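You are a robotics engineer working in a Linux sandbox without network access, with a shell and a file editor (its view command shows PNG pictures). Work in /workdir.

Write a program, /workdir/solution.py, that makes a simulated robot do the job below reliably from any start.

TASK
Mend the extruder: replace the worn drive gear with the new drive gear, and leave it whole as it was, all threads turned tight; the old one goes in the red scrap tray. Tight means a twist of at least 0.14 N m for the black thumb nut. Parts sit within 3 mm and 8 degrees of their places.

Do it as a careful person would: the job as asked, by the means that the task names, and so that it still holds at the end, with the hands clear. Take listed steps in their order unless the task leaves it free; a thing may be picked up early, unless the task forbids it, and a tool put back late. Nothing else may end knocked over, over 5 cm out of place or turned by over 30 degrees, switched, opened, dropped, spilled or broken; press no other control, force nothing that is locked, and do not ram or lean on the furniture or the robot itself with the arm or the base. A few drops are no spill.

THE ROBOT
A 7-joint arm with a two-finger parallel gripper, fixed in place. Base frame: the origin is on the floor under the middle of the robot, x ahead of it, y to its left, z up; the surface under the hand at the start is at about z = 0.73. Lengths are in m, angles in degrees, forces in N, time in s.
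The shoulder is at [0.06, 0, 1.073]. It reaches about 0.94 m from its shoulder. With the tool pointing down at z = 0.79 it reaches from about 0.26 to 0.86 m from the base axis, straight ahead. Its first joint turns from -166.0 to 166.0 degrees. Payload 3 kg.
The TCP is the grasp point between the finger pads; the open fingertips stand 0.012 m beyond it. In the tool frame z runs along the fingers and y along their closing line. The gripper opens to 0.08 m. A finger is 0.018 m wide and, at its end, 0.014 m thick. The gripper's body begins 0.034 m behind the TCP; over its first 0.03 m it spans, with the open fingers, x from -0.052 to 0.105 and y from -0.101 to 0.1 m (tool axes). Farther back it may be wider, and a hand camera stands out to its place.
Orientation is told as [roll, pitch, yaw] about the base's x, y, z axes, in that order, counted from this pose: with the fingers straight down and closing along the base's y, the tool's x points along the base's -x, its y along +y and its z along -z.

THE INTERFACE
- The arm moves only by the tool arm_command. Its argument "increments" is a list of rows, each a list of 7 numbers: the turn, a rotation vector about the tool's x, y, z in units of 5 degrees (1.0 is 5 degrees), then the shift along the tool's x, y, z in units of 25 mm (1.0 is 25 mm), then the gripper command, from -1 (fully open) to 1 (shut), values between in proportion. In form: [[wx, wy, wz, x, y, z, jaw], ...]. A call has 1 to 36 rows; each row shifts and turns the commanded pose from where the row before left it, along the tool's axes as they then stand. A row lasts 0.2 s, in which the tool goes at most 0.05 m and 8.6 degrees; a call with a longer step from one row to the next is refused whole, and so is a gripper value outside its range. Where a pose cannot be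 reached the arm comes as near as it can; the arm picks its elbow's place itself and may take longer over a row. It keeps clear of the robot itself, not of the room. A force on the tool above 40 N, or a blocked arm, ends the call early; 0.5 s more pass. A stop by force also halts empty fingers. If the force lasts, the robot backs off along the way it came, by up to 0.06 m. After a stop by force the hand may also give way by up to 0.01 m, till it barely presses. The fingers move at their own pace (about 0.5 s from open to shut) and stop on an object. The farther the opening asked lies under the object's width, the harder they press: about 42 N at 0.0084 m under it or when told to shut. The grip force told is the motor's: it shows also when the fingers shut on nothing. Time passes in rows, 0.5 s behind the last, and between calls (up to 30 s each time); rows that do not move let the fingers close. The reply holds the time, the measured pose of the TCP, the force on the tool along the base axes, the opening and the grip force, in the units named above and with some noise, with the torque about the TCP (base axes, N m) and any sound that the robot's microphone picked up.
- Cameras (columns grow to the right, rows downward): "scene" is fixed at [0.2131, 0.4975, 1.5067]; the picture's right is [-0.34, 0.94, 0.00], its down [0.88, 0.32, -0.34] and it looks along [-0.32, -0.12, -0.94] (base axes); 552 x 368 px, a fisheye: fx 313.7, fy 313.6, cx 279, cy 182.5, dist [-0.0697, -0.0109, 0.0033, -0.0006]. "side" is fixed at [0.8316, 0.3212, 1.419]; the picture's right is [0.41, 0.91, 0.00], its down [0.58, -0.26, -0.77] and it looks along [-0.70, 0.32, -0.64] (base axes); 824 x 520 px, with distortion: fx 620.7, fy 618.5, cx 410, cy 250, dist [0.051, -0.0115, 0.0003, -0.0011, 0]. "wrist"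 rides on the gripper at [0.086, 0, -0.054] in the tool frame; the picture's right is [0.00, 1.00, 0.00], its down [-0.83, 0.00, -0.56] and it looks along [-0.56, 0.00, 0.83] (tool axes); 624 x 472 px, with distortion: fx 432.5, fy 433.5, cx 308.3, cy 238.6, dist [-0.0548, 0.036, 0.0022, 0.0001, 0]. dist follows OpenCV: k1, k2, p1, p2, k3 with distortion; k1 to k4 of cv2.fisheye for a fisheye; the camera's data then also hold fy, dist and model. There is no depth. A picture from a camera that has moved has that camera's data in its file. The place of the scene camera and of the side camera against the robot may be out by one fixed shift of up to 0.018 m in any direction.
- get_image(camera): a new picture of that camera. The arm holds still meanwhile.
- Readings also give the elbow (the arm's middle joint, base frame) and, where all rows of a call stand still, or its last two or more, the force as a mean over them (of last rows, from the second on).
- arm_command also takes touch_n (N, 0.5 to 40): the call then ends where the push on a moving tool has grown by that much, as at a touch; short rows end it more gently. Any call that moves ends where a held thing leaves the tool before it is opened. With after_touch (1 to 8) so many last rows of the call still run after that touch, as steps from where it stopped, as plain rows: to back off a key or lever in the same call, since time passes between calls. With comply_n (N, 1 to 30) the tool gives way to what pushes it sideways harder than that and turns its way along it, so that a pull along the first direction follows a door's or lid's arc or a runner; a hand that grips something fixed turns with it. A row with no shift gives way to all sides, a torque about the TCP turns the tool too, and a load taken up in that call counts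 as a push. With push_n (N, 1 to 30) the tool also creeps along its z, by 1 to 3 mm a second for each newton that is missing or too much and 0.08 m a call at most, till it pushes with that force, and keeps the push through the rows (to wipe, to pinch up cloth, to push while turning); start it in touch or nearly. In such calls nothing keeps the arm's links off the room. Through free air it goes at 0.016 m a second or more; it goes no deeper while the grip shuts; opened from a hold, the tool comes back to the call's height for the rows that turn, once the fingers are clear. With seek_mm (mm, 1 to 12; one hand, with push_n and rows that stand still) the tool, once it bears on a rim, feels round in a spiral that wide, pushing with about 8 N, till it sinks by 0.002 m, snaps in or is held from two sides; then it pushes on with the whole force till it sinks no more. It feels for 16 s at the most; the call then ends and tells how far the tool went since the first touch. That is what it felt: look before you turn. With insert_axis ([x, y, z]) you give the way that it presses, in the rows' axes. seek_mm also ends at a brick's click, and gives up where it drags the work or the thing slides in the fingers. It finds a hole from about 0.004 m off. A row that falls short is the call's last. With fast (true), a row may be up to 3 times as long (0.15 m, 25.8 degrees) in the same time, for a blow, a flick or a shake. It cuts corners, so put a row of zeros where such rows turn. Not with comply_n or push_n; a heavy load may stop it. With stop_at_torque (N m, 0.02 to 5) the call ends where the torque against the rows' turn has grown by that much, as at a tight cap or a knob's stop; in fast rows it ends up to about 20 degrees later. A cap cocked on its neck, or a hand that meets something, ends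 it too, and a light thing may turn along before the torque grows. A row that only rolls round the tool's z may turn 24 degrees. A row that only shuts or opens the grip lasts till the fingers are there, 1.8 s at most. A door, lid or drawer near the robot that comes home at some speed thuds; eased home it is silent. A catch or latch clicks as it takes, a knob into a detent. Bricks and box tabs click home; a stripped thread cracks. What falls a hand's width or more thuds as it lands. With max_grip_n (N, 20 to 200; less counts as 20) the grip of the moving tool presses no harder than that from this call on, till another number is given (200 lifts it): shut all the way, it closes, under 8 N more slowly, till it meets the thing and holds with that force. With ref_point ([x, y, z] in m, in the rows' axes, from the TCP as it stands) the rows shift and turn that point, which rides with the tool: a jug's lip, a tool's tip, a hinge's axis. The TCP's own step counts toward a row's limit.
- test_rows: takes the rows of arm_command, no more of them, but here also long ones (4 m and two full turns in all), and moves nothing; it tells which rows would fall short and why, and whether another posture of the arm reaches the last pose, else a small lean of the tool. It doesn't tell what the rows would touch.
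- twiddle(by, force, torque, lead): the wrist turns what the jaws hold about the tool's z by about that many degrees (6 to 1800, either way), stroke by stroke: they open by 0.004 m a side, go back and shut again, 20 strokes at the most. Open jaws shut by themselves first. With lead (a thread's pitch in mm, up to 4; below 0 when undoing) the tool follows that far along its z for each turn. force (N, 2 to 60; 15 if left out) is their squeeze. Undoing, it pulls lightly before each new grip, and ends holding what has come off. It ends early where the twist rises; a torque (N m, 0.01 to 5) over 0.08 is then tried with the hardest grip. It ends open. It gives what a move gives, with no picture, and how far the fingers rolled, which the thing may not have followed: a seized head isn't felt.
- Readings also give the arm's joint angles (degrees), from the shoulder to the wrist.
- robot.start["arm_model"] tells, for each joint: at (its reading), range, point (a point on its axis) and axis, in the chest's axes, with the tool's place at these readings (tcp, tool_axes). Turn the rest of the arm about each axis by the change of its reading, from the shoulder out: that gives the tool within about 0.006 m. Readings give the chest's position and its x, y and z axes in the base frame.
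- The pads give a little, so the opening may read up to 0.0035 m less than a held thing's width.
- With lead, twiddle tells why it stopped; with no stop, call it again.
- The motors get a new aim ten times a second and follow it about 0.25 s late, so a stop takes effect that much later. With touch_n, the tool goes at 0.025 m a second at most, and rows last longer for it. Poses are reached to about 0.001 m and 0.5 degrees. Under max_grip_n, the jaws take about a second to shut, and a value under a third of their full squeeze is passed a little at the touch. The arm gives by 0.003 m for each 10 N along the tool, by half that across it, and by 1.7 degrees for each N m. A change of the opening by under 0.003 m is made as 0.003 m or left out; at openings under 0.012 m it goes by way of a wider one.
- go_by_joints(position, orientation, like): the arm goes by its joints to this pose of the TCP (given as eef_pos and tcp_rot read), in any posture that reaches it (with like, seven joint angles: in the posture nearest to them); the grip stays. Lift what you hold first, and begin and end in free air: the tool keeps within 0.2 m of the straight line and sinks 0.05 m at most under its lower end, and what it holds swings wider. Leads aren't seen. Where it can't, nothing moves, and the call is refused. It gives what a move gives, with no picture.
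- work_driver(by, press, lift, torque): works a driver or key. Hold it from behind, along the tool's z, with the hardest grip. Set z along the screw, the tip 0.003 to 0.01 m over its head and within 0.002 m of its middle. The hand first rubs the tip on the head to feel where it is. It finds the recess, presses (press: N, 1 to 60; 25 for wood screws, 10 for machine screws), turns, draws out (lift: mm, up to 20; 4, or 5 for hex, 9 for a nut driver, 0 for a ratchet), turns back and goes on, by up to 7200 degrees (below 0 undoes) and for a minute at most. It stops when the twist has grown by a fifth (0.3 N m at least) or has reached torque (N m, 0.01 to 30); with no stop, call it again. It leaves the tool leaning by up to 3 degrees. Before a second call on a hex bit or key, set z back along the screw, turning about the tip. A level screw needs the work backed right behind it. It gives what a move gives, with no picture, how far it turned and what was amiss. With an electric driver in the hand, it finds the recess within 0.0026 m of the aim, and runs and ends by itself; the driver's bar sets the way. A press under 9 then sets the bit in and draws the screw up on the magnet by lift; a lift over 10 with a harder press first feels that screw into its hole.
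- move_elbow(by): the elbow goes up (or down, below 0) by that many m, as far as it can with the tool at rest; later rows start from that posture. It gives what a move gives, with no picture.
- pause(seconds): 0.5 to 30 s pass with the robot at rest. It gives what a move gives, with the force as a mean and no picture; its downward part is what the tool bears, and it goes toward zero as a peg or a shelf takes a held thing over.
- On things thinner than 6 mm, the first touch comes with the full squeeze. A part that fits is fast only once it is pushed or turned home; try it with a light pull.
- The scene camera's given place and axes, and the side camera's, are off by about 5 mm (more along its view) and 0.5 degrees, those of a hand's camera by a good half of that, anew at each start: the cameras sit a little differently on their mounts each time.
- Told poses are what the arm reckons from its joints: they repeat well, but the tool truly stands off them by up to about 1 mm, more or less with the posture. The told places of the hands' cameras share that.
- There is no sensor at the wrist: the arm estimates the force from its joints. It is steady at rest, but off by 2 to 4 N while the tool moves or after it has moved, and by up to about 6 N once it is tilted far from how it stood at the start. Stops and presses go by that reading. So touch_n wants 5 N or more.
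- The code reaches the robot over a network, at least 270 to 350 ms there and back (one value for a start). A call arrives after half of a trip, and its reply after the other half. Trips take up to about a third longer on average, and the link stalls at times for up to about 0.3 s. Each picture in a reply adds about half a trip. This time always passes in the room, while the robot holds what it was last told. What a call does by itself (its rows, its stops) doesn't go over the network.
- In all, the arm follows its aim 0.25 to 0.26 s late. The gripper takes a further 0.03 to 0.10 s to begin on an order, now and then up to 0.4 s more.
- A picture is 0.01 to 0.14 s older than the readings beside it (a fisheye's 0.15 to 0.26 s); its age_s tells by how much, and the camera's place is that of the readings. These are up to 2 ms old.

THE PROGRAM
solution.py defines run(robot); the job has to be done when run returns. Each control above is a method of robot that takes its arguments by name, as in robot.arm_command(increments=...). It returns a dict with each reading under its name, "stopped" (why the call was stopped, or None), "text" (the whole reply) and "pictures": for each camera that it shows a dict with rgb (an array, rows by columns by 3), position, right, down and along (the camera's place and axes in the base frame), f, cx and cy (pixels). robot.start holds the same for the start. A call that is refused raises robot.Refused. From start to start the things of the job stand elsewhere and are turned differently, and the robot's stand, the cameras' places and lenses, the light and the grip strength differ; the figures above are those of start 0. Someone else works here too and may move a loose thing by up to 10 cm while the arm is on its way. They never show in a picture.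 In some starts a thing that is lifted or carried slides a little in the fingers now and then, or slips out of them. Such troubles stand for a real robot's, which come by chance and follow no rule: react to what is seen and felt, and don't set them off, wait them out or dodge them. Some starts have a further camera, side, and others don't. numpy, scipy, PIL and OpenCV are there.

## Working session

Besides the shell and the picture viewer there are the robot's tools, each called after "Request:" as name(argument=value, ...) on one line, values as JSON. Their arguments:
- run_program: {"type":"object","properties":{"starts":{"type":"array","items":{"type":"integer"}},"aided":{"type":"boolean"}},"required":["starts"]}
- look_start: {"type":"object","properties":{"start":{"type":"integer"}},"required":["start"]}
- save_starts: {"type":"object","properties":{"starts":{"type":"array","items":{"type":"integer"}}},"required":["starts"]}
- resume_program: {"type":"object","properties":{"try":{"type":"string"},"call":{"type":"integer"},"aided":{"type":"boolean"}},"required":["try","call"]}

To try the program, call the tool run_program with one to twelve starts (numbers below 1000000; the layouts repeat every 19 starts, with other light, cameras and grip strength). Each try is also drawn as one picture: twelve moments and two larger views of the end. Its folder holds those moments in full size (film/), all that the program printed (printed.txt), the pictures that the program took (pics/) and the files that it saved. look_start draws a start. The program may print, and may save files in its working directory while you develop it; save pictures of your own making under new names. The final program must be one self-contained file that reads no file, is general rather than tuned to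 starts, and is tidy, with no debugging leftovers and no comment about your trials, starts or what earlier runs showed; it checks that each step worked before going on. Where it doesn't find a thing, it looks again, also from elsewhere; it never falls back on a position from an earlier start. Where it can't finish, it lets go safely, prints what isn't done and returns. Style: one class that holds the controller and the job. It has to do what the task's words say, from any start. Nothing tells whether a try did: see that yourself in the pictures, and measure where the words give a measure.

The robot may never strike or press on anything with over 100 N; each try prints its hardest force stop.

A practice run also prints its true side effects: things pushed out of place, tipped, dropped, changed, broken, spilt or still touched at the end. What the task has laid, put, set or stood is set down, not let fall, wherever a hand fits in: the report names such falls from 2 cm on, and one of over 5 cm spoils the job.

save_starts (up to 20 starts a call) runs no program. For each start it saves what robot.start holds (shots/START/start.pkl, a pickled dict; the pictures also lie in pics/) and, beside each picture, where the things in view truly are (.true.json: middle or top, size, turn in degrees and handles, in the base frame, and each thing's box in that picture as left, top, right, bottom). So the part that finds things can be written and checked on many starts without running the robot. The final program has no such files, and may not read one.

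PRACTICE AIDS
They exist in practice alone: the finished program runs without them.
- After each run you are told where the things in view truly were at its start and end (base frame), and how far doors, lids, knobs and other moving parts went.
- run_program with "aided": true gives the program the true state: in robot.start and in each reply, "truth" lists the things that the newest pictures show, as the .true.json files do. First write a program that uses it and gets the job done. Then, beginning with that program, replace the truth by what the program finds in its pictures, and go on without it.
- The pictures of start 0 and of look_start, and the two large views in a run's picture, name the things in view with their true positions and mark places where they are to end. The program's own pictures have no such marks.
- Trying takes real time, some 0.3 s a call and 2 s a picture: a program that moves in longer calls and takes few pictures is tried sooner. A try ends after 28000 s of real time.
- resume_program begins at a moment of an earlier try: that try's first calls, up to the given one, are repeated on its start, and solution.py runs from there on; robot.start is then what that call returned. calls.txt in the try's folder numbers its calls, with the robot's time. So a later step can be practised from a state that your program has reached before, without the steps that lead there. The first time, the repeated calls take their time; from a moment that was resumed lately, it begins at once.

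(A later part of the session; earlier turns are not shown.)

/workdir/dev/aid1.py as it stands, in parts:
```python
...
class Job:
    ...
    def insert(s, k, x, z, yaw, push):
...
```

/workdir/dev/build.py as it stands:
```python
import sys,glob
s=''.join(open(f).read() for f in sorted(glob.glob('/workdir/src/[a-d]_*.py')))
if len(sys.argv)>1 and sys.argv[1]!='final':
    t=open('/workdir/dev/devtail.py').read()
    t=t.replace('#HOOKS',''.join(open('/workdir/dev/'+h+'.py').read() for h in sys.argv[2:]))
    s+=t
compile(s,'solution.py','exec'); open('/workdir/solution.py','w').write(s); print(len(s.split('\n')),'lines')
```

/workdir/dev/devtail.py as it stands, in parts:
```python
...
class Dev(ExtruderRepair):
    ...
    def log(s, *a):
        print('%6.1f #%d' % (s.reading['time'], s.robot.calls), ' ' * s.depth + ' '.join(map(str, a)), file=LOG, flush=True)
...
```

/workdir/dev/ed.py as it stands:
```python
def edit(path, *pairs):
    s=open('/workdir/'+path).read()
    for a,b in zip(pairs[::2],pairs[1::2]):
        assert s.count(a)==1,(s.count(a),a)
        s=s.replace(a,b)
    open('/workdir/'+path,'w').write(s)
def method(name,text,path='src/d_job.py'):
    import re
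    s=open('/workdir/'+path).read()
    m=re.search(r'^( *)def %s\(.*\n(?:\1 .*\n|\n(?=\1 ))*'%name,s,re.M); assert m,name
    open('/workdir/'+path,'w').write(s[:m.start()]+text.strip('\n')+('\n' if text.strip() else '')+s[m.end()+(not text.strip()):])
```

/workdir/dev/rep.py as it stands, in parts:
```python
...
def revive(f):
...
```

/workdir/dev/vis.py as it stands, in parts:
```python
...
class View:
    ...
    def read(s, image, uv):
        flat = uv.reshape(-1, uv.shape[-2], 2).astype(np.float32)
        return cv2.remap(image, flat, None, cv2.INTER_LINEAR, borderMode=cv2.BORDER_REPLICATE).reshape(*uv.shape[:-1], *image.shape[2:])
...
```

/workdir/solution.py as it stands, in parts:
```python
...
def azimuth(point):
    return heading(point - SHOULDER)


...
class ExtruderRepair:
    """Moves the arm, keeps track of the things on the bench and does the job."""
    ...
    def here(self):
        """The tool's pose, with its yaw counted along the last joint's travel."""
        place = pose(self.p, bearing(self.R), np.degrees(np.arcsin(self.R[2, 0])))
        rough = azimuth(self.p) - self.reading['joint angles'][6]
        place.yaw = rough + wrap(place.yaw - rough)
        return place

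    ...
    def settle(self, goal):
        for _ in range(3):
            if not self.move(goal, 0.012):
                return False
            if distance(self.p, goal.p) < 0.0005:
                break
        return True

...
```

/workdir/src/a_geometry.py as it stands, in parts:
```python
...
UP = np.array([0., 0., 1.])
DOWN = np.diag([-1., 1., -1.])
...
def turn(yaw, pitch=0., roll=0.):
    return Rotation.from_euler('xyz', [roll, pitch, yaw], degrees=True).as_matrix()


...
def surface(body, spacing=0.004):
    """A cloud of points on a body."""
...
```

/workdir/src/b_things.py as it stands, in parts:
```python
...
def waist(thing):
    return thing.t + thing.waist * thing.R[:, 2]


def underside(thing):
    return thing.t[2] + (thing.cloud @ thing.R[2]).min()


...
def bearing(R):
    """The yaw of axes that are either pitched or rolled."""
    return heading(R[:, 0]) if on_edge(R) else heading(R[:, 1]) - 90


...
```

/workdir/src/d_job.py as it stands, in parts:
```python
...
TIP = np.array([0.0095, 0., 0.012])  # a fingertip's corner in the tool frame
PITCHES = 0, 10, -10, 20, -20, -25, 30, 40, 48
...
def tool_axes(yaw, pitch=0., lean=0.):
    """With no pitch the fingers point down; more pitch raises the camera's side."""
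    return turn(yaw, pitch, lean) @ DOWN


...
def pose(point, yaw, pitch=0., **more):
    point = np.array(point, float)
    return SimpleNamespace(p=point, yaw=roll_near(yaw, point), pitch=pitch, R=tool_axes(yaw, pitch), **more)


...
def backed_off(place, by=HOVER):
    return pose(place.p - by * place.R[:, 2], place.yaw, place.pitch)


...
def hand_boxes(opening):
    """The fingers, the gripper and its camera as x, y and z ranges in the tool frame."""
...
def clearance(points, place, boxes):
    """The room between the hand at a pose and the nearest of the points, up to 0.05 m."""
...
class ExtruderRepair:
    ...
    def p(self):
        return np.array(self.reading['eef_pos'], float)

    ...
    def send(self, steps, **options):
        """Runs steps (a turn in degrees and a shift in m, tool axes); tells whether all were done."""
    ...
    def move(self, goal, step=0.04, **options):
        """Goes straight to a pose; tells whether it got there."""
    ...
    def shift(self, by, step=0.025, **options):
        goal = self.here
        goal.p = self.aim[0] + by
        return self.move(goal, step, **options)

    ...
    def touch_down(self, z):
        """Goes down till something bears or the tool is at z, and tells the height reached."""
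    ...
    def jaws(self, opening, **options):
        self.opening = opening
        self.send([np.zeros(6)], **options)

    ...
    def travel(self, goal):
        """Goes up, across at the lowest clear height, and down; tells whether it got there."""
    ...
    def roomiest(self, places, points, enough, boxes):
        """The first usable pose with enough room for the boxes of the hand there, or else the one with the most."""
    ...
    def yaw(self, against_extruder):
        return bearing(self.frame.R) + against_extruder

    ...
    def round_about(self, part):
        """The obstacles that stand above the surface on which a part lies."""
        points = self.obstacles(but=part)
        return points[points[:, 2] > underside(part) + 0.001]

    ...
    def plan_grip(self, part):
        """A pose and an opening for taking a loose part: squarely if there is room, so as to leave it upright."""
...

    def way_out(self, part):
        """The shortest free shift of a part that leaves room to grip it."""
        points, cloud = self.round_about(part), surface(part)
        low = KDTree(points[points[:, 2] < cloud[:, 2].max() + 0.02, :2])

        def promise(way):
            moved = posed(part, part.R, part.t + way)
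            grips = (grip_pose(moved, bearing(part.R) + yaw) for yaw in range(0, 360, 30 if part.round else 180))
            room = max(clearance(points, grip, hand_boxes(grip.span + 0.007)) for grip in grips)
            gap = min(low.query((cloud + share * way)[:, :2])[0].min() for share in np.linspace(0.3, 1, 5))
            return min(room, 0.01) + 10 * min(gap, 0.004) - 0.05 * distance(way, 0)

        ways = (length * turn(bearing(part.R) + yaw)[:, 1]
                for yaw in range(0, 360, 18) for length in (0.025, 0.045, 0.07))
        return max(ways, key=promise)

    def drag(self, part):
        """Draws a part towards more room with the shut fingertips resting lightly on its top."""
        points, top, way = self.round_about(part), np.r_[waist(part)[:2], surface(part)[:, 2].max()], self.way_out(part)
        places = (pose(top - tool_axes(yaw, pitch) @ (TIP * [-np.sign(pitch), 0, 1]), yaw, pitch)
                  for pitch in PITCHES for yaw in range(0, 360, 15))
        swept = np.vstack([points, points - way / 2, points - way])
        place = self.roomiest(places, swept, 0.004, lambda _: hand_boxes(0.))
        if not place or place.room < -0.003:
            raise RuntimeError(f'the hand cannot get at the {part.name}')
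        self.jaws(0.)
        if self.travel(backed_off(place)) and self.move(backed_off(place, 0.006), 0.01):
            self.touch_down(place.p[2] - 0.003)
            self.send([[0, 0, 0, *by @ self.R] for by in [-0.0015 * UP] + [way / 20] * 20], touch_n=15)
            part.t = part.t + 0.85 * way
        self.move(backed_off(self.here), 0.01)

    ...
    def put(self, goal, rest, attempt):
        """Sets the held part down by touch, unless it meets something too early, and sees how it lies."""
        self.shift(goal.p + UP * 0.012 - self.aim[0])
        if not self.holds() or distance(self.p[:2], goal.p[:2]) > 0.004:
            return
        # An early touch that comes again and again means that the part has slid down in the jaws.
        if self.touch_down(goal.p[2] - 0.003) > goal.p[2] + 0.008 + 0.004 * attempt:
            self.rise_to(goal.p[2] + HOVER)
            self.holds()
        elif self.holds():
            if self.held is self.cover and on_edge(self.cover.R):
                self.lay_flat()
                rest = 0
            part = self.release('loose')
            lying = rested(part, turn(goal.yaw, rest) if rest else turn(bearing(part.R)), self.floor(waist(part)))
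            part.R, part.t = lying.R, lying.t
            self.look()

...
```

```bash
cd /workdir && grep -A22 "> drag" runs/046_start139/log.txt | grep -v "picture\|glance" | sed 's/(the readings are from after the stop); the commanded pose is now the measured one//' | cut -c1-220 | head -32; ls runs/046_start139 | grep "v03[2-9]\|v04[0-2]"
```

```text
 466.3 #31   > drag new gear
 476.2 #35    > touch_down 0.8023
 479.6 #37    < touch_down 0.8071 
 481.5 #39       ~ [] stopped in row 4: the force on the tool passed its limit at 60 N  [0.0937, 0.7459, 0.8068] F [0.4, 3.3, 1.1] w 0.0
 482.9 #39  < pick_up False 
 482.9 #39  > pick_up new gear
 482.9 #39   > inspect new gear
 482.9 #40       ~ [] stopped in row 3: the force on the tool passed its limit at 62 N  [0.0937, 0.746, 0.8069] F [-0.7, 7.9, -3.8] w 0.0
 484.3 #41    track new gear lost [0.0831, 0.69, 0.7839] tilt 90 yaw 93 | true err [-14.9, -58.0, -0.1] tilt 90 yaw -177.0
 484.3 #42       ~ [] stopped in row 2: the force on the tool passed its limit at 49 N  [0.0936, 0.7459, 0.807] F [0.1, 6.4, -0.1] w 0.0
 486.2 #43    seen new gear lost [0.0831, 0.69, 0.7839] tilt 90 yaw 93 | true err [-14.9, -58.0, -0.1] tilt 90 yaw -177.0
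 486.2 #43  < pick_up False 
 486.2 #43  > search new gear
 486.2 #43   > check_stud new gear
 486.2 #44       ~ [] stopped in row 3: the force on the tool passed its limit at 62 N  [0.0948, 0.7463, 0.8118] F [-1.7, 4.4, 2.8] w 0.0
--
 551.7 #74   > drag new gear
 563.5 #78    > touch_down 0.8023
 565.6 #79    < touch_down 0.8056 
 572.6 #81  < pick_up False 
 572.6 #81  > pick_up new gear
 572.6 #81   > inspect new gear
 578.1 #84    track new gear lost [0.0829, 0.6902, 0.7839] tilt 90 yaw 94 | true err [-12.1, -43.8, -0.1] tilt 90 yaw -175.0
 583.2 #87    seen new gear lost [0.0829, 0.6902, 0.7839] tilt 90 yaw 94 | true err [-12.1, -43.8, -0.1] tilt 90 yaw -175.0
 583.2 #87  < pick_up False 
 583.2 #87  > search new gear
 583.2 #87   > check_stud new gear
v032_install-search-glance.pkl
v033_install-search-glance.pkl
v034_install-search-glance.pkl
v035_install-search-discover_on_extruder.pkl
v036_install-search-inspect.pkl
v037_install-search-inspect.pkl
v038_install-pick_up-inspect.pkl
v039_install-pick_up-inspect.pkl
v040_install-pick_up.pkl
v041_install-mount-park.pkl
v042_mount-park-put.pkl
```

```bash
cd /workdir && export OMP_NUM_THREADS=1 && grep "#31 \|#41 " runs/046_start139/log.txt | grep picture; cat > dev/t1.py <<'EOF'
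exec(open('/workdir/dev/rep.py').read().split("if __name__")[0])
import glob,re
n=[int(l.split()[-1]) for l in open('runs/046_start139/log.txt') if '#31 ' in l and 'picture' in l][0]
s,view,d=revive(glob.glob('runs/046_start139/v%03d_*'%n)[0]); part=s.new
points, top, way = s.round_about(part), np.r_[waist(part)[:2], surface(part)[:, 2].max()], s.way_out(part)
F=lambda p:np.round((p-s.frame.t)@s.frame.R*1000,1)
print('way',way@s.frame.R,'top',F(top))
places = [pose(top - tool_axes(yaw, pitch) @ (TIP * [-np.sign(pitch), 0, 1]), yaw, pitch) for pitch in PITCHES for yaw in range(0, 360, 15)]
pl=s.roomiest(places,np.vstack([points, points - way / 2, points - way]),0.004,lambda _: hand_boxes(0.))
print(F(pl.p),pl.yaw-s.yaw(0),pl.pitch,pl.room,[round(clearance(points-way*k,pl,hand_boxes(0.)),4) for k in np.linspace(0,1,11)])
for k in (1,2):
    s2,v2,d2=revive(glob.glob('runs/046_start139/v%03d_*'%(n+k))[0]); print(F(d2['p']),Rotation.from_matrix(d2['R']@DOWN).as_euler('xyz',degrees=True))
cv2.imwrite('dev/a.png',d2['pic']['rgb'][:,:,::-1])
EOF
python dev/t1.py
```

```text
 466.3 #31    picture 11
 484.3 #41    picture 12
way [-0.02876679 -0.06381592  0.        ] top [22.9 11.1 60.4]
[19.4 11.7 75.3] 170.3309687542636 -25 0.00029347228514969674 [np.float64(0.0015), np.float64(0.0012), np.float64(0.0004), np.float64(-0.0012), np.float64(-0.0028), np.float64(0.0003), np.float64(-0.0005), np.float64(0.0034), np.float64(0.0094), np.float64(0.0094), np.float64(0.0094)]
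[17.7  5.9 76.9] [ -0.2 -24.6 149.7]
[17.6  5.8 77. ] [ -0.2 -24.4 149.7]
```

View /workdir/dev/a.png

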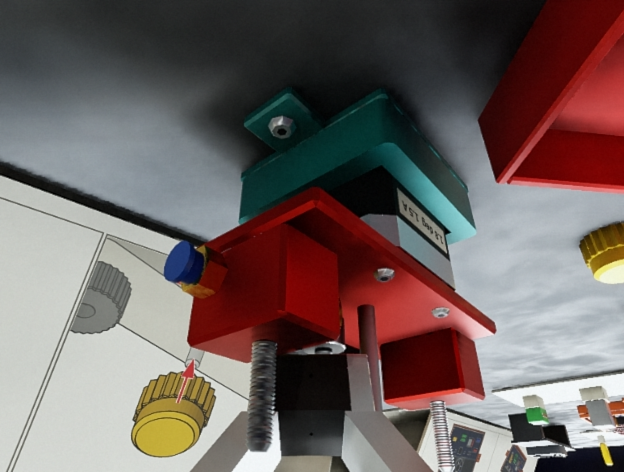

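```bash
cd /workdir && export OMP_NUM_THREADS=1 && python - <<'EOF'
import sys; sys.path.insert(0,'dev')
from ed import *
edit('src/d_job.py',
'''    def way_out(self, part):
        """The shortest free shift of a part that leaves room to grip it."""''','''    def ways_out(self, part):
        """Shifts of a part, first those that are short and free and leave room to grip it."""''',
'''        ways = (length * turn(bearing(part.R) + yaw)[:, 1]
                for yaw in range(0, 360, 18) for length in (0.025, 0.045, 0.07))
        return max(ways, key=promise)
''','''        lengths = (0.025, 0.045, 0.07) if underside(part) < self.frame.t[2] + 0.02 else (0.013, 0.022)
        ways = (length * turn(bearing(part.R) + yaw)[:, 1] for yaw in range(0, 360, 18) for length in lengths)
        return sorted(ways, key=promise, reverse=True)

    def plan_drag(self, part):
        """A pose with the shut fingertips on a part, and a shift all along which the hand has room."""
        points, top = self.round_about(part), np.r_[waist(part)[:2], surface(part)[:, 2].max()]
        places = (pose(top - tool_axes(yaw, pitch) @ (TIP * [-np.sign(pitch), 0, 1]), yaw, pitch)
                  for pitch in PITCHES for yaw in self.yaw(np.arange(0, 360, 15)))
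        places = [place for place in filter(self.usable, places) if clearance(points, place, hand_boxes(0.)) > 0]
        for way in self.ways_out(part)[:10]:
            swept = np.vstack([points - share * way for share in np.linspace(0, 1, 8)])
            place = self.roomiest(places, swept, 0.004, lambda _: hand_boxes(0.))
            if place and place.room > 0:
                return place, way
        raise RuntimeError(f'the hand cannot get at the {part.name}')
''')
method('drag','''
    def drag(self, part):
        """Draws a part towards more room with the shut fingertips resting lightly on its top."""
        place, way = self.plan_drag(part)
        self.jaws(0.)
        if self.travel(backed_off(place)) and self.move(backed_off(place, 0.006), 0.005, touch_n=10):
            self.touch_down(place.p[2] - 0.003)
            start = self.here
            if self.send([[0, 0, 0, *by @ self.R] for by in [-0.0015 * UP] + [way / 20] * 20], touch_n=15):
                part.t = part.t + 0.85 * way
            else:
                self.move(start, 0.003)
        self.move(backed_off(self.here), 0.005)
''')
EOF
python dev/build.py dev h_nat h_resume; cat > dev/t1.py <<'EOF'
exec(open('/workdir/dev/rep.py').read().split("if __name__")[0])
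import glob,time
s,view,d=revive(glob.glob('runs/046_start139/v011_*')[0]); part=s.new
t=time.time(); pl,way=s.plan_drag(part); print(time.time()-t,way@s.frame.R,pl.yaw-s.yaw(0),pl.pitch,pl.room)
for r in ('038_start100','040_start111'):
  L=open('runs/%s/log.txt'%r).read().split('\n')
  for l in L:
    if 'picture' in l: n=int(l.split()[-1])
    if '> nudge' in l:
        s,view,d=revive(glob.glob('runs/%s/v%03d_*'%(r,n))[0]); part=[t for t in s.things if t.name==l.split('nudge ')[1]][0]
        if part.state!='loose': continue
        t=time.time()
        try: pl,way=s.plan_drag(part); print(r,n,part.name,'%.1f s'%(time.time()-t),np.round(way@s.frame.R,3),round(pl.yaw-s.yaw(0)),pl.pitch,round(pl.room,4), 'grip' if s.plan_grip(part)[0] else '')
        except RuntimeError as e: print(r,n,e)
EOF
python dev/t1.py
```

```text
1594 lines
0.4830038547515869 [-0.0053424  -0.01185153  0.        ] 165.0 -25 0.0003480032610726144
038_start100 12 cover 0.7 s [-0.004 -0.045  0.   ] 15 0 0.005 grip
038_start100 14 cover 0.7 s [-0.002 -0.025  0.   ] 15 0 0.0056 grip
038_start100 16 cover 0.7 s [-0.021 -0.013  0.   ] 45 0 0.0115 
038_start100 18 cover 0.7 s [-0.003 -0.045  0.   ] 30 0 0.006 
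038_start100 20 cover 0.7 s [-0.068 -0.017  0.   ] 45 0 0.0076 
038_start100 22 cover 0.7 s [-0.003 -0.045  0.   ] 30 0 0.0068 
038_start100 24 cover 0.7 s [-0.017 -0.042  0.   ] 45 0 0.0087 
038_start100 26 cover 0.7 s [-0.003 -0.045  0.   ] 30 0 0.0063 
038_start100 28 cover 1.0 s [-0.054  0.044  0.   ] 30 -10 0.0073 
038_start100 30 cover 1.0 s [-0.038  0.059  0.   ] 30 -10 0.0079 
038_start100 32 cover 0.7 s [-0.068 -0.018  0.   ] 45 0 0.009 
038_start100 34 cover 1.0 s [-0.038  0.059  0.   ] 30 -10 0.0078 grip
038_start100 36 cover 0.7 s [-0.016 -0.042  0.   ] 45 0 0.0056 
040_start111 66 second thumb nut 2.5 s [-0.069  0.009  0.   ] 90 -25 0.0029 
```

Request:
resume_program(try="045_start139", call=231, aided=true)

```text
start 139: the program ran to its end; ended at 734 s after 185 calls; force stops 0; side effects: none; picture: runs/047_start139/film.png
truly, at the start (base frame, m): new drive gear middle [0.184, 0.721, 0.739], turned 88.0 degrees; extruder cover middle [0.077, 0.737, 0.801], turned 9.0 degrees; black thumb nut middle [0.039, 0.731, 0.813], turned 9.0 degrees; black thumb nut middle [0.116, 0.744, 0.813], turned 9.0 degrees; feed knob middle [0.077, 0.737, 0.817], turned 9.0 degrees; red scrap tray top [0.086, 0.631, 0.734], turned 53.0 degrees; red scrap tray middle [0.086, 0.631, 0.742], turned 53.0 degrees; blue fuse middle [-0.274, 0.631, 0.749], turned 9.0 degrees
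truly, at the end (base frame, m): new drive gear middle [0.078, 0.738, 0.786], turned 155.0 degrees; extruder cover middle [-0.102, 0.605, 0.734], turned -81.0 degrees; black thumb nut middle [0.212, 0.659, 0.737], turned -149.0 degrees; black thumb nut middle [0.183, 0.593, 0.737], turned -147.0 degrees; feed knob middle [-0.011, 0.661, 0.739], turned -71.0 degrees; worn drive gear middle [0.086, 0.632, 0.743], turned 9.0 degrees; red scrap tray top [0.086, 0.632, 0.734], turned 53.0 degrees; red scrap tray middle [0.086, 0.632, 0.742], turned 53.0 degrees; extruder leaflet middle [0.173, 0.945, 0.863], turned 19.0 degrees; blue fuse middle [-0.274, 0.631, 0.749], turned 9.0 degrees
461 new ge slipped [0, 0, 112] -> loose [23, 11, 54] tilt 90 (true 90 err 2)
569 new ge slipped [-120, -180, 56] -> loose [-118, -180, 6] tilt 90 (true 90 err 1)
install:new done
time 734 calls 185 pictures 44 cpu 17
```

```bash
cd /workdir && python dev/build.py final && awk 'length>120' solution.py | cut -c1-170; grep -n -i "truth\|pickle\|open(\|debug\|start [0-9]\|trial" solution.py; grep -n "print(" solution.py | cut -c1-140; python - <<'EOF'
import re,ast
s=open('solution.py').read()
t=ast.parse(s)
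names=[n.name for n in ast.walk(t) if isinstance(n,ast.FunctionDef)]+[x.id for n in t.body if isinstance(n,ast.Assign) for tg in n.targets for x in ast.walk(tg) if isinstance(x,ast.Name)]
print('unused:',[n for n in names if len(re.findall(r'\b%s\b'%n,s))<2])
EOF
cp solution.py dev/final_048.py; rm -rf dev/src_048; cp -r src dev/src_048; df -h /workdir | tail -1
```

```text
1493 lines
639:        # The joints stick a little, so the truth lies between what was asked and what is read.
1485:            print('The extruder is mended and the worn gear is in the scrap tray.')
1487:            print(f'Stopped, as {trouble}. Not done: ' + '; '.join(step[0] for step in steps) + '.')
unused: ['__init__']
/dev/vda        252G  8.7G   73G  11% /
```

Request:
run_program(starts=[2002,2003,2004,2005,2006,2007,2008,2009,2010,2011,2012,2013])

```text
start 2002: the program ran to its end; ended at 805 s after 439 calls; force stops 0; side effects: none; picture: runs/048_start2002/film.png
truly, at the start (base frame, m): new drive gear middle [0.029, 0.687, 0.739], turned -155.0 degrees; extruder cover middle [0.19, 0.741, 0.801], turned -1.0 degrees; black thumb nut middle [0.151, 0.742, 0.813], turned -1.0 degrees; black thumb nut middle [0.229, 0.74, 0.813], turned -1.0 degrees; feed knob middle [0.19, 0.741, 0.817], turned -1.0 degrees; worn drive gear middle [0.19, 0.741, 0.786], turned -1.0 degrees; red scrap tray top [0.316, 0.761, 0.734], turned 125.0 degrees
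truly, at the end (base frame, m): new drive gear middle [0.19, 0.741, 0.786], turned -156.0 degrees; extruder cover middle [0.19, 0.741, 0.801], turned -1.0 degrees; black thumb nut middle [0.151, 0.742, 0.813], turned -63.0 degrees; black thumb nut middle [0.229, 0.74, 0.813], turned -114.0 degrees; feed knob middle [0.19, 0.741, 0.817], turned -1.0 degrees; worn drive gear middle [0.303, 0.751, 0.743], turned -46.0 degrees; red scrap tray top [0.316, 0.761, 0.734], turned 125.0 degrees; red scrap tray middle [0.316, 0.761, 0.742], turned 125.0 degrees; extruder leaflet middle [0.265, 0.959, 0.863], turned 0.0 degrees
The extruder is mended and the worn gear is in the scrap tray.

start 2003: the program ran to its end; ended at 848 s after 448 calls; force stops 0; side effects: none; picture: runs/048_start2003/film.png
truly, at the start (base frame, m): new drive gear middle [0.086, 0.712, 0.739], turned -150.0 degrees; extruder cover middle [0.173, 0.768, 0.801], turned 1.0 degrees; black thumb nut middle [0.134, 0.767, 0.813], turned 1.0 degrees; black thumb nut middle [0.212, 0.769, 0.813], turned 1.0 degrees; feed knob middle [0.173, 0.768, 0.817], turned 1.0 degrees; worn drive gear middle [0.173, 0.768, 0.786], turned 1.0 degrees; red scrap tray top [0.235, 0.838, 0.734], turned 0.0 degrees
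truly, at the end (base frame, m): new drive gear middle [0.173, 0.768, 0.786], turned -110.0 degrees; extruder cover middle [0.173, 0.769, 0.801], turned 1.0 degrees; black thumb nut middle [0.134, 0.767, 0.813], turned -90.0 degrees; black thumb nut middle [0.212, 0.769, 0.813], turned -122.0 degrees; feed knob middle [0.173, 0.768, 0.817], turned 1.0 degrees; worn drive gear middle [0.234, 0.843, 0.743], turned 2.0 degrees; red scrap tray top [0.235, 0.838, 0.734], turned 0.0 degrees; red scrap tray middle [0.235, 0.838, 0.742], turned 0.0 degrees; extruder leaflet middle [0.18, 0.994, 0.863], turned 1.0 degrees
The extruder is mended and the worn gear is in the scrap tray.

start 2004: the program ran to its end; ended at 801 s after 442 calls; force stops 0; side effects: none; picture: runs/048_start2004/film.png
truly, at the start (base frame, m): new drive gear middle [0.232, 0.476, 0.739], turned 73.0 degrees; extruder cover middle [0.265, 0.593, 0.801], turned -4.0 degrees; black thumb nut middle [0.226, 0.596, 0.813], turned -4.0 degrees; black thumb nut middle [0.304, 0.591, 0.813], turned -4.0 degrees; feed knob middle [0.265, 0.593, 0.817], turned -4.0 degrees; worn drive gear middle [0.265, 0.593, 0.786], turned -4.0 degrees; red scrap tray top [0.383, 0.603, 0.734], turned 175.0 degrees; blue fuse middle [-0.101, 0.57, 0.749], turned -4.0 degrees; red fuse middle [-0.153, 0.573, 0.749], turned -4.0 degrees; grey relay middle [-0.124, 0.619, 0.753], turned -4.0 degrees; fuse holder middle [-0.124, 0.623, 0.738], turned -4.0 degrees; green terminal plug middle [-0.121, 0.673, 0.748], turned -4.0 degrees
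truly, at the end (base frame, m): new drive gear middle [0.265, 0.593, 0.786], turned 72.0 degrees; extruder cover middle [0.265, 0.593, 0.801], turned -4.0 degrees; black thumb nut middle [0.226, 0.596, 0.813], turned -120.0 degrees; black thumb nut middle [0.304, 0.591, 0.813], turned -123.0 degrees; feed knob middle [0.265, 0.593, 0.817], turned -4.0 degrees; worn drive gear middle [0.382, 0.604, 0.743], turned -52.0 degrees; red scrap tray top [0.383, 0.603, 0.734], turned 175.0 degrees; red scrap tray middle [0.383, 0.603, 0.742], turned 175.0 degrees; extruder leaflet middle [0.37, 0.809, 0.863], turned 1.0 degrees; blue fuse middle [-0.101, 0.57, 0.749], turned -4.0 degrees
The extruder is mended and the worn gear is in the scrap tray.

start 2005: the program ran to its end; ended at 832 s after 439 calls; force stops 0; side effects: none; picture: runs/048_start2005/film.png
truly, at the start (base frame, m): new drive gear middle [0.51, -0.18, 0.739], turned -119.0 degrees; extruder cover middle [0.534, -0.363, 0.801], turned -101.0 degrees; black thumb nut middle [0.541, -0.325, 0.813], turned -101.0 degrees; black thumb nut middle [0.526, -0.402, 0.813], turned -101.0 degrees; feed knob middle [0.534, -0.363, 0.817], turned -101.0 degrees; worn drive gear middle [0.534, -0.363, 0.786], turned -101.0 degrees; red scrap tray top [0.436, -0.329, 0.734], turned -179.0 degrees; red scrap tray middle [0.436, -0.329, 0.742], turned -179.0 degrees
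truly, at the end (base frame, m): new drive gear middle [0.534, -0.363, 0.786], turned -119.0 degrees; extruder cover middle [0.534, -0.364, 0.801], turned -101.0 degrees; black thumb nut middle [0.541, -0.325, 0.813], turned 155.0 degrees; black thumb nut middle [0.526, -0.402, 0.813], turned 130.0 degrees; feed knob middle [0.534, -0.363, 0.817], turned -101.0 degrees; worn drive gear middle [0.436, -0.33, 0.743], turned -100.0 degrees; red scrap tray top [0.436, -0.329, 0.734], turned -179.0 degrees; red scrap tray middle [0.436, -0.329, 0.742], turned -179.0 degrees; extruder leaflet middle [0.743, -0.317, 0.863], turned -93.0 degrees
The extruder is mended and the worn gear is in the scrap tray.

start 2006: the program ran to its end; ended at 874 s after 469 calls; force stops 0; side effects: none; picture: runs/048_start2006/film.png
truly, at the start (base frame, m): new drive gear middle [0.476, -0.281, 0.739], turned 52.0 degrees; extruder cover middle [0.582, -0.298, 0.801], turned -93.0 degrees; black thumb nut middle [0.584, -0.259, 0.813], turned -93.0 degrees; black thumb nut middle [0.58, -0.337, 0.813], turned -93.0 degrees; feed knob middle [0.582, -0.298, 0.817], turned -93.0 degrees; worn drive gear middle [0.582, -0.298, 0.786], turned -93.0 degrees; red scrap tray top [0.579, -0.416, 0.734], turned 29.0 degrees; blue fuse middle [0.553, 0.068, 0.749], turned -93.0 degrees; red fuse middle [0.555, 0.12, 0.749], turned -93.0 degrees; grey relay middle [0.602, 0.091, 0.753], turned -93.0 degrees
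truly, at the end (base frame, m): new drive gear middle [0.582, -0.298, 0.786], turned 52.0 degrees; extruder cover middle [0.582, -0.298, 0.801], turned -93.0 degrees; black thumb nut middle [0.584, -0.259, 0.813], turned -127.0 degrees; black thumb nut middle [0.58, -0.337, 0.813], turned 138.0 degrees; feed knob middle [0.582, -0.298, 0.817], turned -93.0 degrees; worn drive gear middle [0.578, -0.415, 0.743], turned -138.0 degrees; red scrap tray top [0.58, -0.416, 0.734], turned 29.0 degrees; red scrap tray middle [0.58, -0.416, 0.742], turned 29.0 degrees; extruder leaflet middle [0.8, -0.304, 0.863], turned -86.0 degrees; blue fuse middle [0.553, 0.068, 0.749], turned -93.0 degrees
The extruder is mended and the worn gear is in the scrap tray.

start 2007: the program ran to its end; ended at 1050 s after 543 calls; force stops 0; side effects: none; picture: runs/048_start2007/film.png
truly, at the start (base frame, m): new drive gear middle [0.14, 0.634, 0.739], turned 70.0 degrees; extruder cover middle [0.228, 0.615, 0.801], turned -8.0 degrees; black thumb nut middle [0.189, 0.621, 0.813], turned -8.0 degrees; black thumb nut middle [0.266, 0.61, 0.813], turned -8.0 degrees; feed knob middle [0.228, 0.615, 0.817], turned -8.0 degrees; worn drive gear middle [0.228, 0.615, 0.786], turned -8.0 degrees; red scrap tray top [0.279, 0.529, 0.734], turned -174.0 degrees; red scrap tray middle [0.279, 0.529, 0.742], turned -174.0 degrees
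truly, at the end (base frame, m): new drive gear middle [0.228, 0.615, 0.786], turned -106.0 degrees; extruder cover middle [0.228, 0.616, 0.801], turned -8.0 degrees; black thumb nut middle [0.189, 0.621, 0.813], turned -96.0 degrees; black thumb nut middle [0.266, 0.61, 0.813], turned -120.0 degrees; feed knob middle [0.228, 0.615, 0.817], turned -8.0 degrees; worn drive gear middle [0.279, 0.531, 0.743], turned -8.0 degrees; red scrap tray top [0.279, 0.529, 0.734], turned -174.0 degrees; red scrap tray middle [0.279, 0.529, 0.742], turned -174.0 degrees; extruder leaflet middle [0.243, 0.79, 0.863], turned -4.0 degrees
The extruder is mended and the worn gear is in the scrap tray.

start 2008: the program ran to its end; ended at 826 s after 439 calls; force stops 0; side effects: none; picture: runs/048_start2008/film.png
truly, at the start (base frame, m): new drive gear middle [0.024, 0.585, 0.739], turned 166.0 degrees; extruder cover middle [0.246, 0.7, 0.801], turned -3.0 degrees; black thumb nut middle [0.207, 0.702, 0.813], turned -3.0 degrees; black thumb nut middle [0.285, 0.698, 0.813], turned -3.0 degrees; feed knob middle [0.246, 0.7, 0.817], turned -3.0 degrees; worn drive gear middle [0.246, 0.7, 0.786], turned -3.0 degrees; red scrap tray top [0.339, 0.619, 0.734], turned -168.0 degrees; red scrap tray middle [0.339, 0.619, 0.742], turned -168.0 degrees
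truly, at the end (base frame, m): new drive gear middle [0.246, 0.7, 0.786], turned 125.0 degrees; extruder cover middle [0.246, 0.7, 0.801], turned -3.0 degrees; black thumb nut middle [0.207, 0.702, 0.813], turned -68.0 degrees; black thumb nut middle [0.285, 0.698, 0.813], turned -118.0 degrees; feed knob middle [0.246, 0.7, 0.817], turned -4.0 degrees; worn drive gear middle [0.34, 0.618, 0.743], turned -4.0 degrees; red scrap tray top [0.34, 0.619, 0.734], turned -168.0 degrees; red scrap tray middle [0.34, 0.619, 0.742], turned -168.0 degrees; extruder leaflet middle [0.291, 0.85, 0.863], turned -9.0 degrees; blue fuse middle [-0.12, 0.673, 0.749], turned -3.0 degrees
The extruder is mended and the worn gear is in the scrap tray.

start 2009: the program ran to its end; ended at 997 s after 507 calls; force stops 0; side effects: none; picture: runs/048_start2009/film.png
truly, at the start (base frame, m): new drive gear middle [0.317, 0.65, 0.739], turned -140.0 degrees; extruder cover middle [0.241, 0.746, 0.801], turned -8.0 degrees; black thumb nut middle [0.202, 0.752, 0.813], turned -8.0 degrees; black thumb nut middle [0.279, 0.74, 0.813], turned -8.0 degrees; feed knob middle [0.241, 0.746, 0.817], turned -8.0 degrees; worn drive gear middle [0.241, 0.746, 0.786], turned -8.0 degrees; red scrap tray top [0.372, 0.721, 0.734], turned 160.0 degrees; red scrap tray middle [0.372, 0.721, 0.742], turned 160.0 degrees
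truly, at the end (base frame, m): new drive gear middle [0.241, 0.746, 0.786], turned -134.0 degrees; extruder cover middle [0.24, 0.746, 0.801], turned -9.0 degrees; black thumb nut middle [0.202, 0.752, 0.813], turned -31.0 degrees; black thumb nut middle [0.279, 0.74, 0.813], turned -111.0 degrees; feed knob middle [0.241, 0.746, 0.817], turned -8.0 degrees; worn drive gear middle [0.371, 0.721, 0.743], turned -53.0 degrees; red scrap tray top [0.372, 0.722, 0.734], turned 160.0 degrees; red scrap tray middle [0.372, 0.722, 0.742], turned 160.0 degrees; extruder leaflet middle [0.229, 0.944, 0.863], turned -12.0 degrees
The extruder is mended and the worn gear is in the scrap tray.

start 2010: the program ran to its end; ended at 822 s after 448 calls; force stops 0; side effects: none; picture: runs/048_start2010/film.png
truly, at the start (base frame, m): new drive gear middle [0.066, 0.528, 0.739], turned 18.0 degrees; extruder cover middle [0.197, 0.625, 0.801], turned -6.0 degrees; black thumb nut middle [0.158, 0.629, 0.813], turned -6.0 degrees; black thumb nut middle [0.236, 0.622, 0.813], turned -6.0 degrees; feed knob middle [0.197, 0.625, 0.817], turned -6.0 degrees; worn drive gear middle [0.197, 0.625, 0.786], turned -6.0 degrees; red scrap tray top [0.388, 0.627, 0.734], turned -6.0 degrees; red scrap tray middle [0.388, 0.627, 0.742], turned -6.0 degrees
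truly, at the end (base frame, m): new drive gear middle [0.197, 0.626, 0.786], turned 17.0 degrees; extruder cover middle [0.196, 0.625, 0.801], turned -6.0 degrees; black thumb nut middle [0.158, 0.629, 0.813], turned -61.0 degrees; black thumb nut middle [0.236, 0.622, 0.813], turned -111.0 degrees; feed knob middle [0.197, 0.625, 0.817], turned -6.0 degrees; worn drive gear middle [0.385, 0.626, 0.743], turned -5.0 degrees; red scrap tray top [0.388, 0.627, 0.734], turned -6.0 degrees; red scrap tray middle [0.388, 0.627, 0.742], turned -6.0 degrees; extruder leaflet middle [0.297, 0.834, 0.863], turned -5.0 degrees
The extruder is mended and the worn gear is in the scrap tray.

start 2011: the program ran to its end; ended at 829 s after 446 calls; force stops 0; side effects: none; picture: runs/048_start2011/film.png
truly, at the start (base frame, m): new drive gear middle [0.65, -0.013, 0.739], turned -148.0 degrees; extruder cover middle [0.601, -0.129, 0.801], turned -88.0 degrees; black thumb nut middle [0.6, -0.09, 0.813], turned -88.0 degrees; black thumb nut middle [0.603, -0.168, 0.813], turned -88.0 degrees; feed knob middle [0.601, -0.129, 0.817], turned -88.0 degrees; red scrap tray top [0.491, -0.124, 0.734], turned -126.0 degrees; blue fuse middle [0.542, 0.233, 0.749], turned -88.0 degrees; red fuse middle [0.54, 0.285, 0.749], turned -88.0 degrees; grey relay middle [0.589, 0.261, 0.753], turned -88.0 degrees; fuse holder middle [0.593, 0.261, 0.738], turned -88.0 degrees; green terminal plug middle [0.643, 0.263, 0.748], turned -88.0 degrees; fan bridge middle [0.681, 0.454, 0.751], turned -88.0 degrees; red scrap tray middle [0.491, -0.124, 0.742], turned -126.0 degrees
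truly, at the end (base frame, m): new drive gear middle [0.602, -0.129, 0.786], turned -158.0 degrees; extruder cover middle [0.601, -0.129, 0.801], turned -88.0 degrees; black thumb nut middle [0.6, -0.09, 0.813], turned 167.0 degrees; black thumb nut middle [0.603, -0.168, 0.813], turned 152.0 degrees; feed knob middle [0.601, -0.129, 0.817], turned -78.0 degrees; worn drive gear middle [0.491, -0.124, 0.743], turned -88.0 degrees; red scrap tray top [0.491, -0.124, 0.734], turned -126.0 degrees; red scrap tray middle [0.491, -0.124, 0.742], turned -126.0 degrees; extruder leaflet middle [0.825, -0.182, 0.863], turned -92.0 degrees; blue fuse middle [0.542, 0.233, 0.749], turned -88.0 degrees
The extruder is mended and the worn gear is in the scrap tray.

start 2012: the program ran to its end; ended at 815 s after 441 calls; force stops 0; side effects: none; picture: runs/048_start2012/film.png
truly, at the start (base frame, m): new drive gear middle [0.237, 0.756, 0.739], turned 105.0 degrees; extruder cover middle [0.323, 0.694, 0.801], turned -4.0 degrees; black thumb nut middle [0.284, 0.697, 0.813], turned -4.0 degrees; black thumb nut middle [0.362, 0.692, 0.813], turned -4.0 degrees; feed knob middle [0.323, 0.694, 0.817], turned -4.0 degrees; worn drive gear middle [0.323, 0.694, 0.786], turned -4.0 degrees; red scrap tray top [0.372, 0.601, 0.734], turned -51.0 degrees; blue fuse middle [-0.043, 0.67, 0.749], turned -4.0 degrees; red fuse middle [-0.095, 0.673, 0.749], turned -4.0 degrees; grey relay middle [-0.066, 0.72, 0.753], turned -4.0 degrees; red scrap tray middle [0.372, 0.601, 0.742], turned -51.0 degrees
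truly, at the end (base frame, m): new drive gear middle [0.323, 0.695, 0.786], turned 95.0 degrees; extruder cover middle [0.324, 0.695, 0.801], turned -3.0 degrees; black thumb nut middle [0.284, 0.697, 0.813], turned -97.0 degrees; black thumb nut middle [0.362, 0.692, 0.813], turned -118.0 degrees; feed knob middle [0.323, 0.694, 0.817], turned -3.0 degrees; worn drive gear middle [0.371, 0.601, 0.743], turned -19.0 degrees; red scrap tray top [0.372, 0.601, 0.734], turned -51.0 degrees; red scrap tray middle [0.372, 0.601, 0.742], turned -51.0 degrees; extruder leaflet middle [0.41, 0.923, 0.863], turned -3.0 degrees; blue fuse middle [-0.043, 0.67, 0.749], turned -4.0 degrees
The extruder is mended and the worn gear is in the scrap tray.

start 2013: the program ran to its end; ended at 833 s after 460 calls; force stops 0; side effects: none; picture: runs/048_start2013/film.png
truly, at the start (base frame, m): new drive gear middle [0.566, 0.467, 0.739], turned 148.0 degrees; extruder cover middle [0.554, 0.538, 0.801], turned -35.0 degrees; black thumb nut middle [0.522, 0.561, 0.813], turned -35.0 degrees; black thumb nut middle [0.586, 0.516, 0.813], turned -35.0 degrees; feed knob middle [0.554, 0.538, 0.817], turned -35.0 degrees; worn drive gear middle [0.554, 0.538, 0.786], turned -35.0 degrees; red scrap tray top [0.446, 0.57, 0.734], turned -70.0 degrees; blue fuse middle [0.229, 0.709, 0.749], turned -35.0 degrees; red fuse middle [0.186, 0.738, 0.749], turned -35.0 degrees; grey relay middle [0.235, 0.763, 0.753], turned -35.0 degrees
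truly, at the end (base frame, m): new drive gear middle [0.554, 0.538, 0.786], turned 149.0 degrees; extruder cover middle [0.554, 0.538, 0.801], turned -35.0 degrees; black thumb nut middle [0.522, 0.561, 0.813], turned -122.0 degrees; black thumb nut middle [0.586, 0.516, 0.813], turned -139.0 degrees; feed knob middle [0.554, 0.538, 0.817], turned -35.0 degrees; worn drive gear middle [0.448, 0.57, 0.743], turned -50.0 degrees; red scrap tray top [0.446, 0.57, 0.734], turned -70.0 degrees; red scrap tray middle [0.446, 0.57, 0.742], turned -70.0 degrees; extruder leaflet middle [0.743, 0.681, 0.863], turned -31.0 degrees; blue fuse middle [0.229, 0.709, 0.749], turned -35.0 degrees
The extruder is mended and the worn gear is in the scrap tray.
```

View /workdir/runs/048_start2007/film.png

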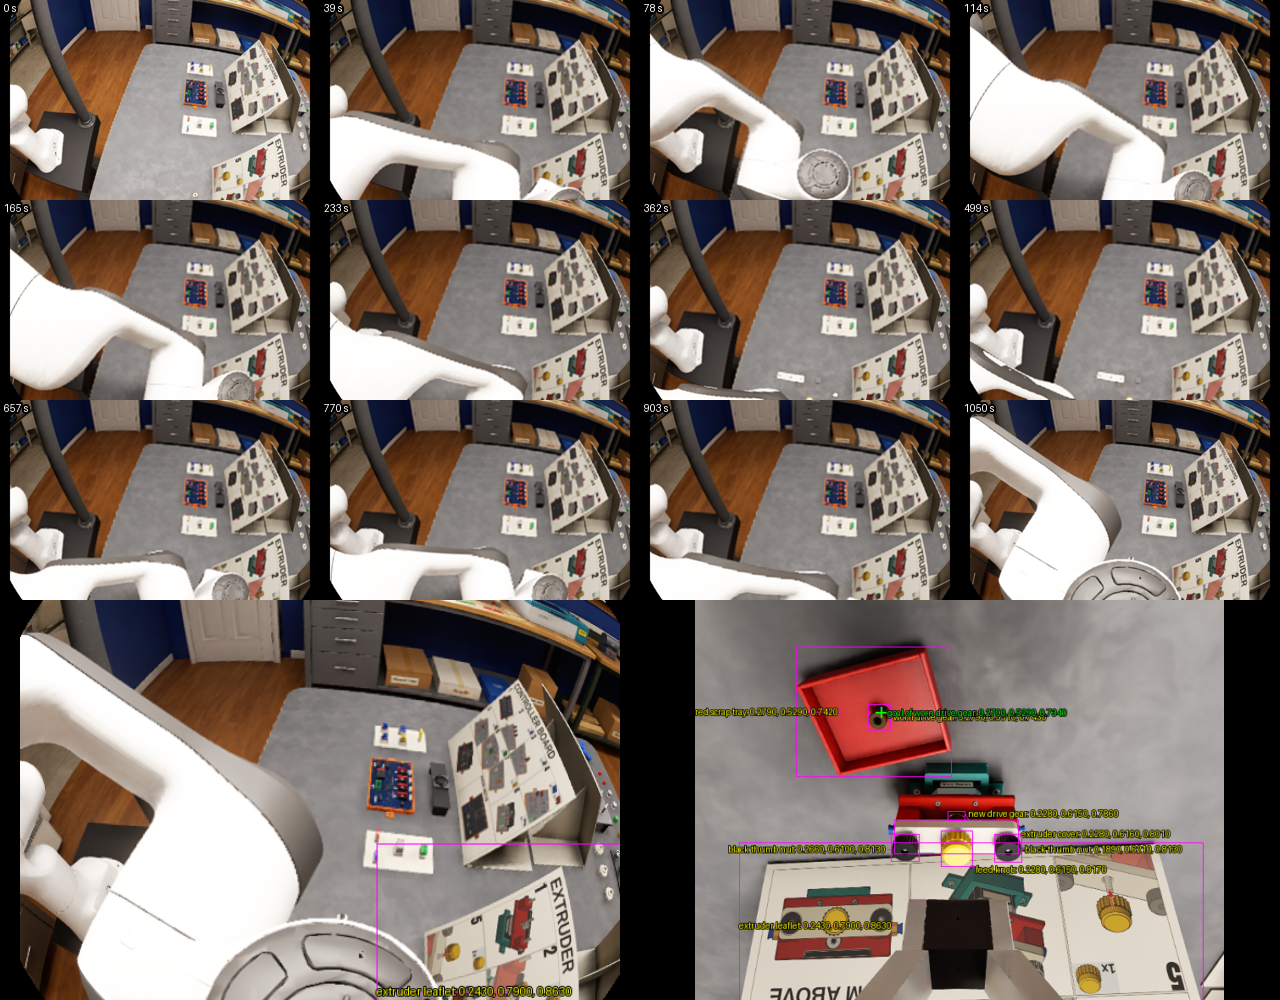

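```bash
cd /workdir && ls runs/048_start2007 runs/048_start2007/pics | head -12; for r in runs/048_*; do echo -n "${r: -4}:$(ls $r/pics | grep -c wrist.png) "; done; echo; python - <<'EOF'
s=open('dev/final_048.py').read()
s+='''

def run(robot):
    job = ExtruderRepair(robot)
    for xy in ([0.189, 0.621], [0.266, 0.61]):
        grip = pose([xy[0] + 0.0008, xy[1] - 0.0004, 0.8205], azimuth(np.r_[xy, 0]) + 170)
        job.jaws(0.032); job.move(backed_off(grip)); job.settle(grip); job.jaws(0.)
        job.send([np.zeros(6)] * 3, max_grip_n=45)
        zero, y0, out = job.reading['wrist_torque'][2], job.here.yaw, []
        for _ in range(12):
            job.send([[0, 0, 0.5, 0, 0, 0]] + [np.zeros(6)] * 2)
            out.append('%.1f:%.2f' % (y0 - job.here.yaw, job.reading['wrist_torque'][2] - zero))
        print('deg:Nm', *out)
        job.jaws(0.032); job.move(backed_off(job.here))
    job.move(pose([0.22, 0.56, 0.95], 82)); robot.get_image(camera='wrist')
'''
open('solution.py','w').write(s)
EOF
```

```text
runs/048_start2007:
calls.txt
film
film.png
pics
printed.txt
solution.py

runs/048_start2007/pics:
000_scene.json
000_scene.png
000_side.json
2002:42 2003:46 2004:43 2005:44 2006:42 2007:66 2008:42 2009:61 2010:48 2011:43 2012:42 2013:48 
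```

Request:
resume_program(try="048_start2007", call=543)

```text
start 2007: the program crashed; ended at 1050 s after 0 calls; force stops 0; side effects: none; picture: runs/049_start2007/film.png
truly, at the start (base frame, m): new drive gear middle [0.14, 0.634, 0.739], turned 70.0 degrees; extruder cover middle [0.228, 0.615, 0.801], turned -8.0 degrees; black thumb nut middle [0.189, 0.621, 0.813], turned -8.0 degrees; black thumb nut middle [0.266, 0.61, 0.813], turned -8.0 degrees; feed knob middle [0.228, 0.615, 0.817], turned -8.0 degrees; worn drive gear middle [0.228, 0.615, 0.786], turned -8.0 degrees; red scrap tray top [0.279, 0.529, 0.734], turned -174.0 degrees; red scrap tray middle [0.279, 0.529, 0.742], turned -174.0 degrees
truly, at the end (base frame, m): new drive gear middle [0.228, 0.615, 0.786], turned -106.0 degrees; extruder cover middle [0.228, 0.616, 0.801], turned -8.0 degrees; black thumb nut middle [0.189, 0.621, 0.813], turned -96.0 degrees; black thumb nut middle [0.266, 0.61, 0.813], turned -120.0 degrees; feed knob middle [0.228, 0.615, 0.817], turned -8.0 degrees; worn drive gear middle [0.279, 0.531, 0.743], turned -8.0 degrees; red scrap tray top [0.279, 0.529, 0.734], turned -174.0 degrees; red scrap tray middle [0.279, 0.529, 0.742], turned -174.0 degrees; extruder leaflet middle [0.243, 0.79, 0.863], turned -4.0 degrees
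Traceback (most recent call last):
  File "solution.py", line 1496, in run
    job = ExtruderRepair(robot)
  File "solution.py", line 568, in __init__
    self.camera = (np.array(robot.start['pictures']['wrist']['position']) - self.p) @ self.R
                            ~~~~~~~~~~~~~~~~~~~~~~~^^^^^^^^^
KeyError: 'wrist'
```

```bash
cd /workdir && cp dev/final_048.py solution.py && cmp solution.py runs/048_start2007/solution.py && echo "final restored"
```

```text
final restored
```

```bash
cd /workdir && sed "s/^    job = ExtruderRepair(robot)/    robot.start['pictures'] = robot.get_image(camera='wrist')['pictures']\n    job = ExtruderRepair(robot)/" runs/049_start2007/solution.py > solution.py && tail -16 solution.py | head -4
```

```text
def run(robot):
    robot.start['pictures'] = robot.get_image(camera='wrist')['pictures']
```

Request:
resume_program(try="048_start2007", call=543)

```text
start 2007: the program ran to its end; ended at 1117 s after 41 calls; force stops 2, the hardest at 137 N; side effects: none; picture: runs/050_start2007/film.png
truly, at the start (base frame, m): new drive gear middle [0.14, 0.634, 0.739], turned 70.0 degrees; extruder cover middle [0.228, 0.615, 0.801], turned -8.0 degrees; black thumb nut middle [0.189, 0.621, 0.813], turned -8.0 degrees; black thumb nut middle [0.266, 0.61, 0.813], turned -8.0 degrees; feed knob middle [0.228, 0.615, 0.817], turned -8.0 degrees; worn drive gear middle [0.228, 0.615, 0.786], turned -8.0 degrees; red scrap tray top [0.279, 0.529, 0.734], turned -174.0 degrees; red scrap tray middle [0.279, 0.529, 0.742], turned -174.0 degrees
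truly, at the end (base frame, m): new drive gear middle [0.228, 0.615, 0.786], turned -106.0 degrees; extruder cover middle [0.228, 0.616, 0.801], turned -8.0 degrees; black thumb nut middle [0.189, 0.621, 0.813], turned -96.0 degrees; black thumb nut middle [0.266, 0.61, 0.813], turned -120.0 degrees; feed knob middle [0.228, 0.615, 0.817], turned 6.0 degrees; worn drive gear middle [0.279, 0.531, 0.743], turned -8.0 degrees; red scrap tray top [0.279, 0.529, 0.734], turned -174.0 degrees; red scrap tray middle [0.279, 0.529, 0.742], turned -174.0 degrees; extruder leaflet middle [0.243, 0.79, 0.863], turned -4.0 degrees; grey relay middle [-0.158, 0.67, 0.753], turned -8.0 degrees; fuse holder middle [-0.158, 0.674, 0.738], turned -8.0 degrees
deg:Nm 0.5:0.03 1.0:0.03 1.5:0.11 1.9:0.04 2.4:-0.05 2.9:-0.05 3.4:0.05 3.8:0.17 4.2:0.06 5.0:0.05 5.4:0.10 5.8:0.10
deg:Nm 0.5:0.07 1.0:0.05 1.5:-0.12 2.0:-0.10 2.5:-0.03 3.0:-0.12 3.5:-0.08 4.0:-0.14 4.5:-0.09 5.0:-0.09 5.5:-0.12 6.0:-0.06
```

```bash
cd /workdir && cp dev/final_048.py solution.py && cmp solution.py runs/048_start2007/solution.py && echo "final restored"
```

```text
final restored
```

```bash
cd /workdir && export OMP_NUM_THREADS=1 && python - <<'EOF'
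import sys; sys.path.insert(0,'dev')
from ed import *
edit('src/d_job.py',
'self.shift(goal.p + UP * 0.012 - self.aim[0])','self.shift(goal.p + UP * 0.012 - self.aim[0], 0.005, touch_n=10)',
'# The joints stick a little, so the truth lies between what was asked and what is read.',
'# The joints stick a little, so the next move starts between what was asked and what is read.')
EOF
python dev/build.py final && cp solution.py dev/final_051.py && python - <<'EOF'
s=open('/workdir/dev/final_051.py').read()
s+='''

def run(robot):
    robot.start['pictures'] = robot.get_image(camera='wrist')['pictures']
    job = ExtruderRepair(robot)
    for xy in ([0.189, 0.621], [0.266, 0.61]):
        grip = pose([xy[0] + 0.0008, xy[1] - 0.0004, 0.8205], 172)
        job.jaws(0.032); job.move(backed_off(grip)); ok = job.move(grip, 0.003, touch_n=8); job.jaws(0.)
        job.send([np.zeros(6)] * 3, max_grip_n=45)
        twist = lambda: np.mean([robot.pause(seconds=0.5)['wrist_torque'][2] for _ in range(6)])
        zero, y0, out = twist(), job.here.yaw, []
        for _ in range(16):
            job.send([[0, 0, 0.5, 0, 0, 0]] + [np.zeros(6)] * 2)
            t = twist() - zero
            out.append('%.1f:%.2f' % (y0 - job.here.yaw, t))
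            if abs(t) > 0.17: break
        print(ok, job.width, 'deg:Nm', *out)
        job.jaws(0.032); job.move(backed_off(job.here), 0.01)
    job.move(pose([0.22, 0.56, 0.95], 82)); robot.get_image(camera='wrist')
'''
open('/workdir/solution.py','w').write(s)
EOF
```

```text
1493 lines
```

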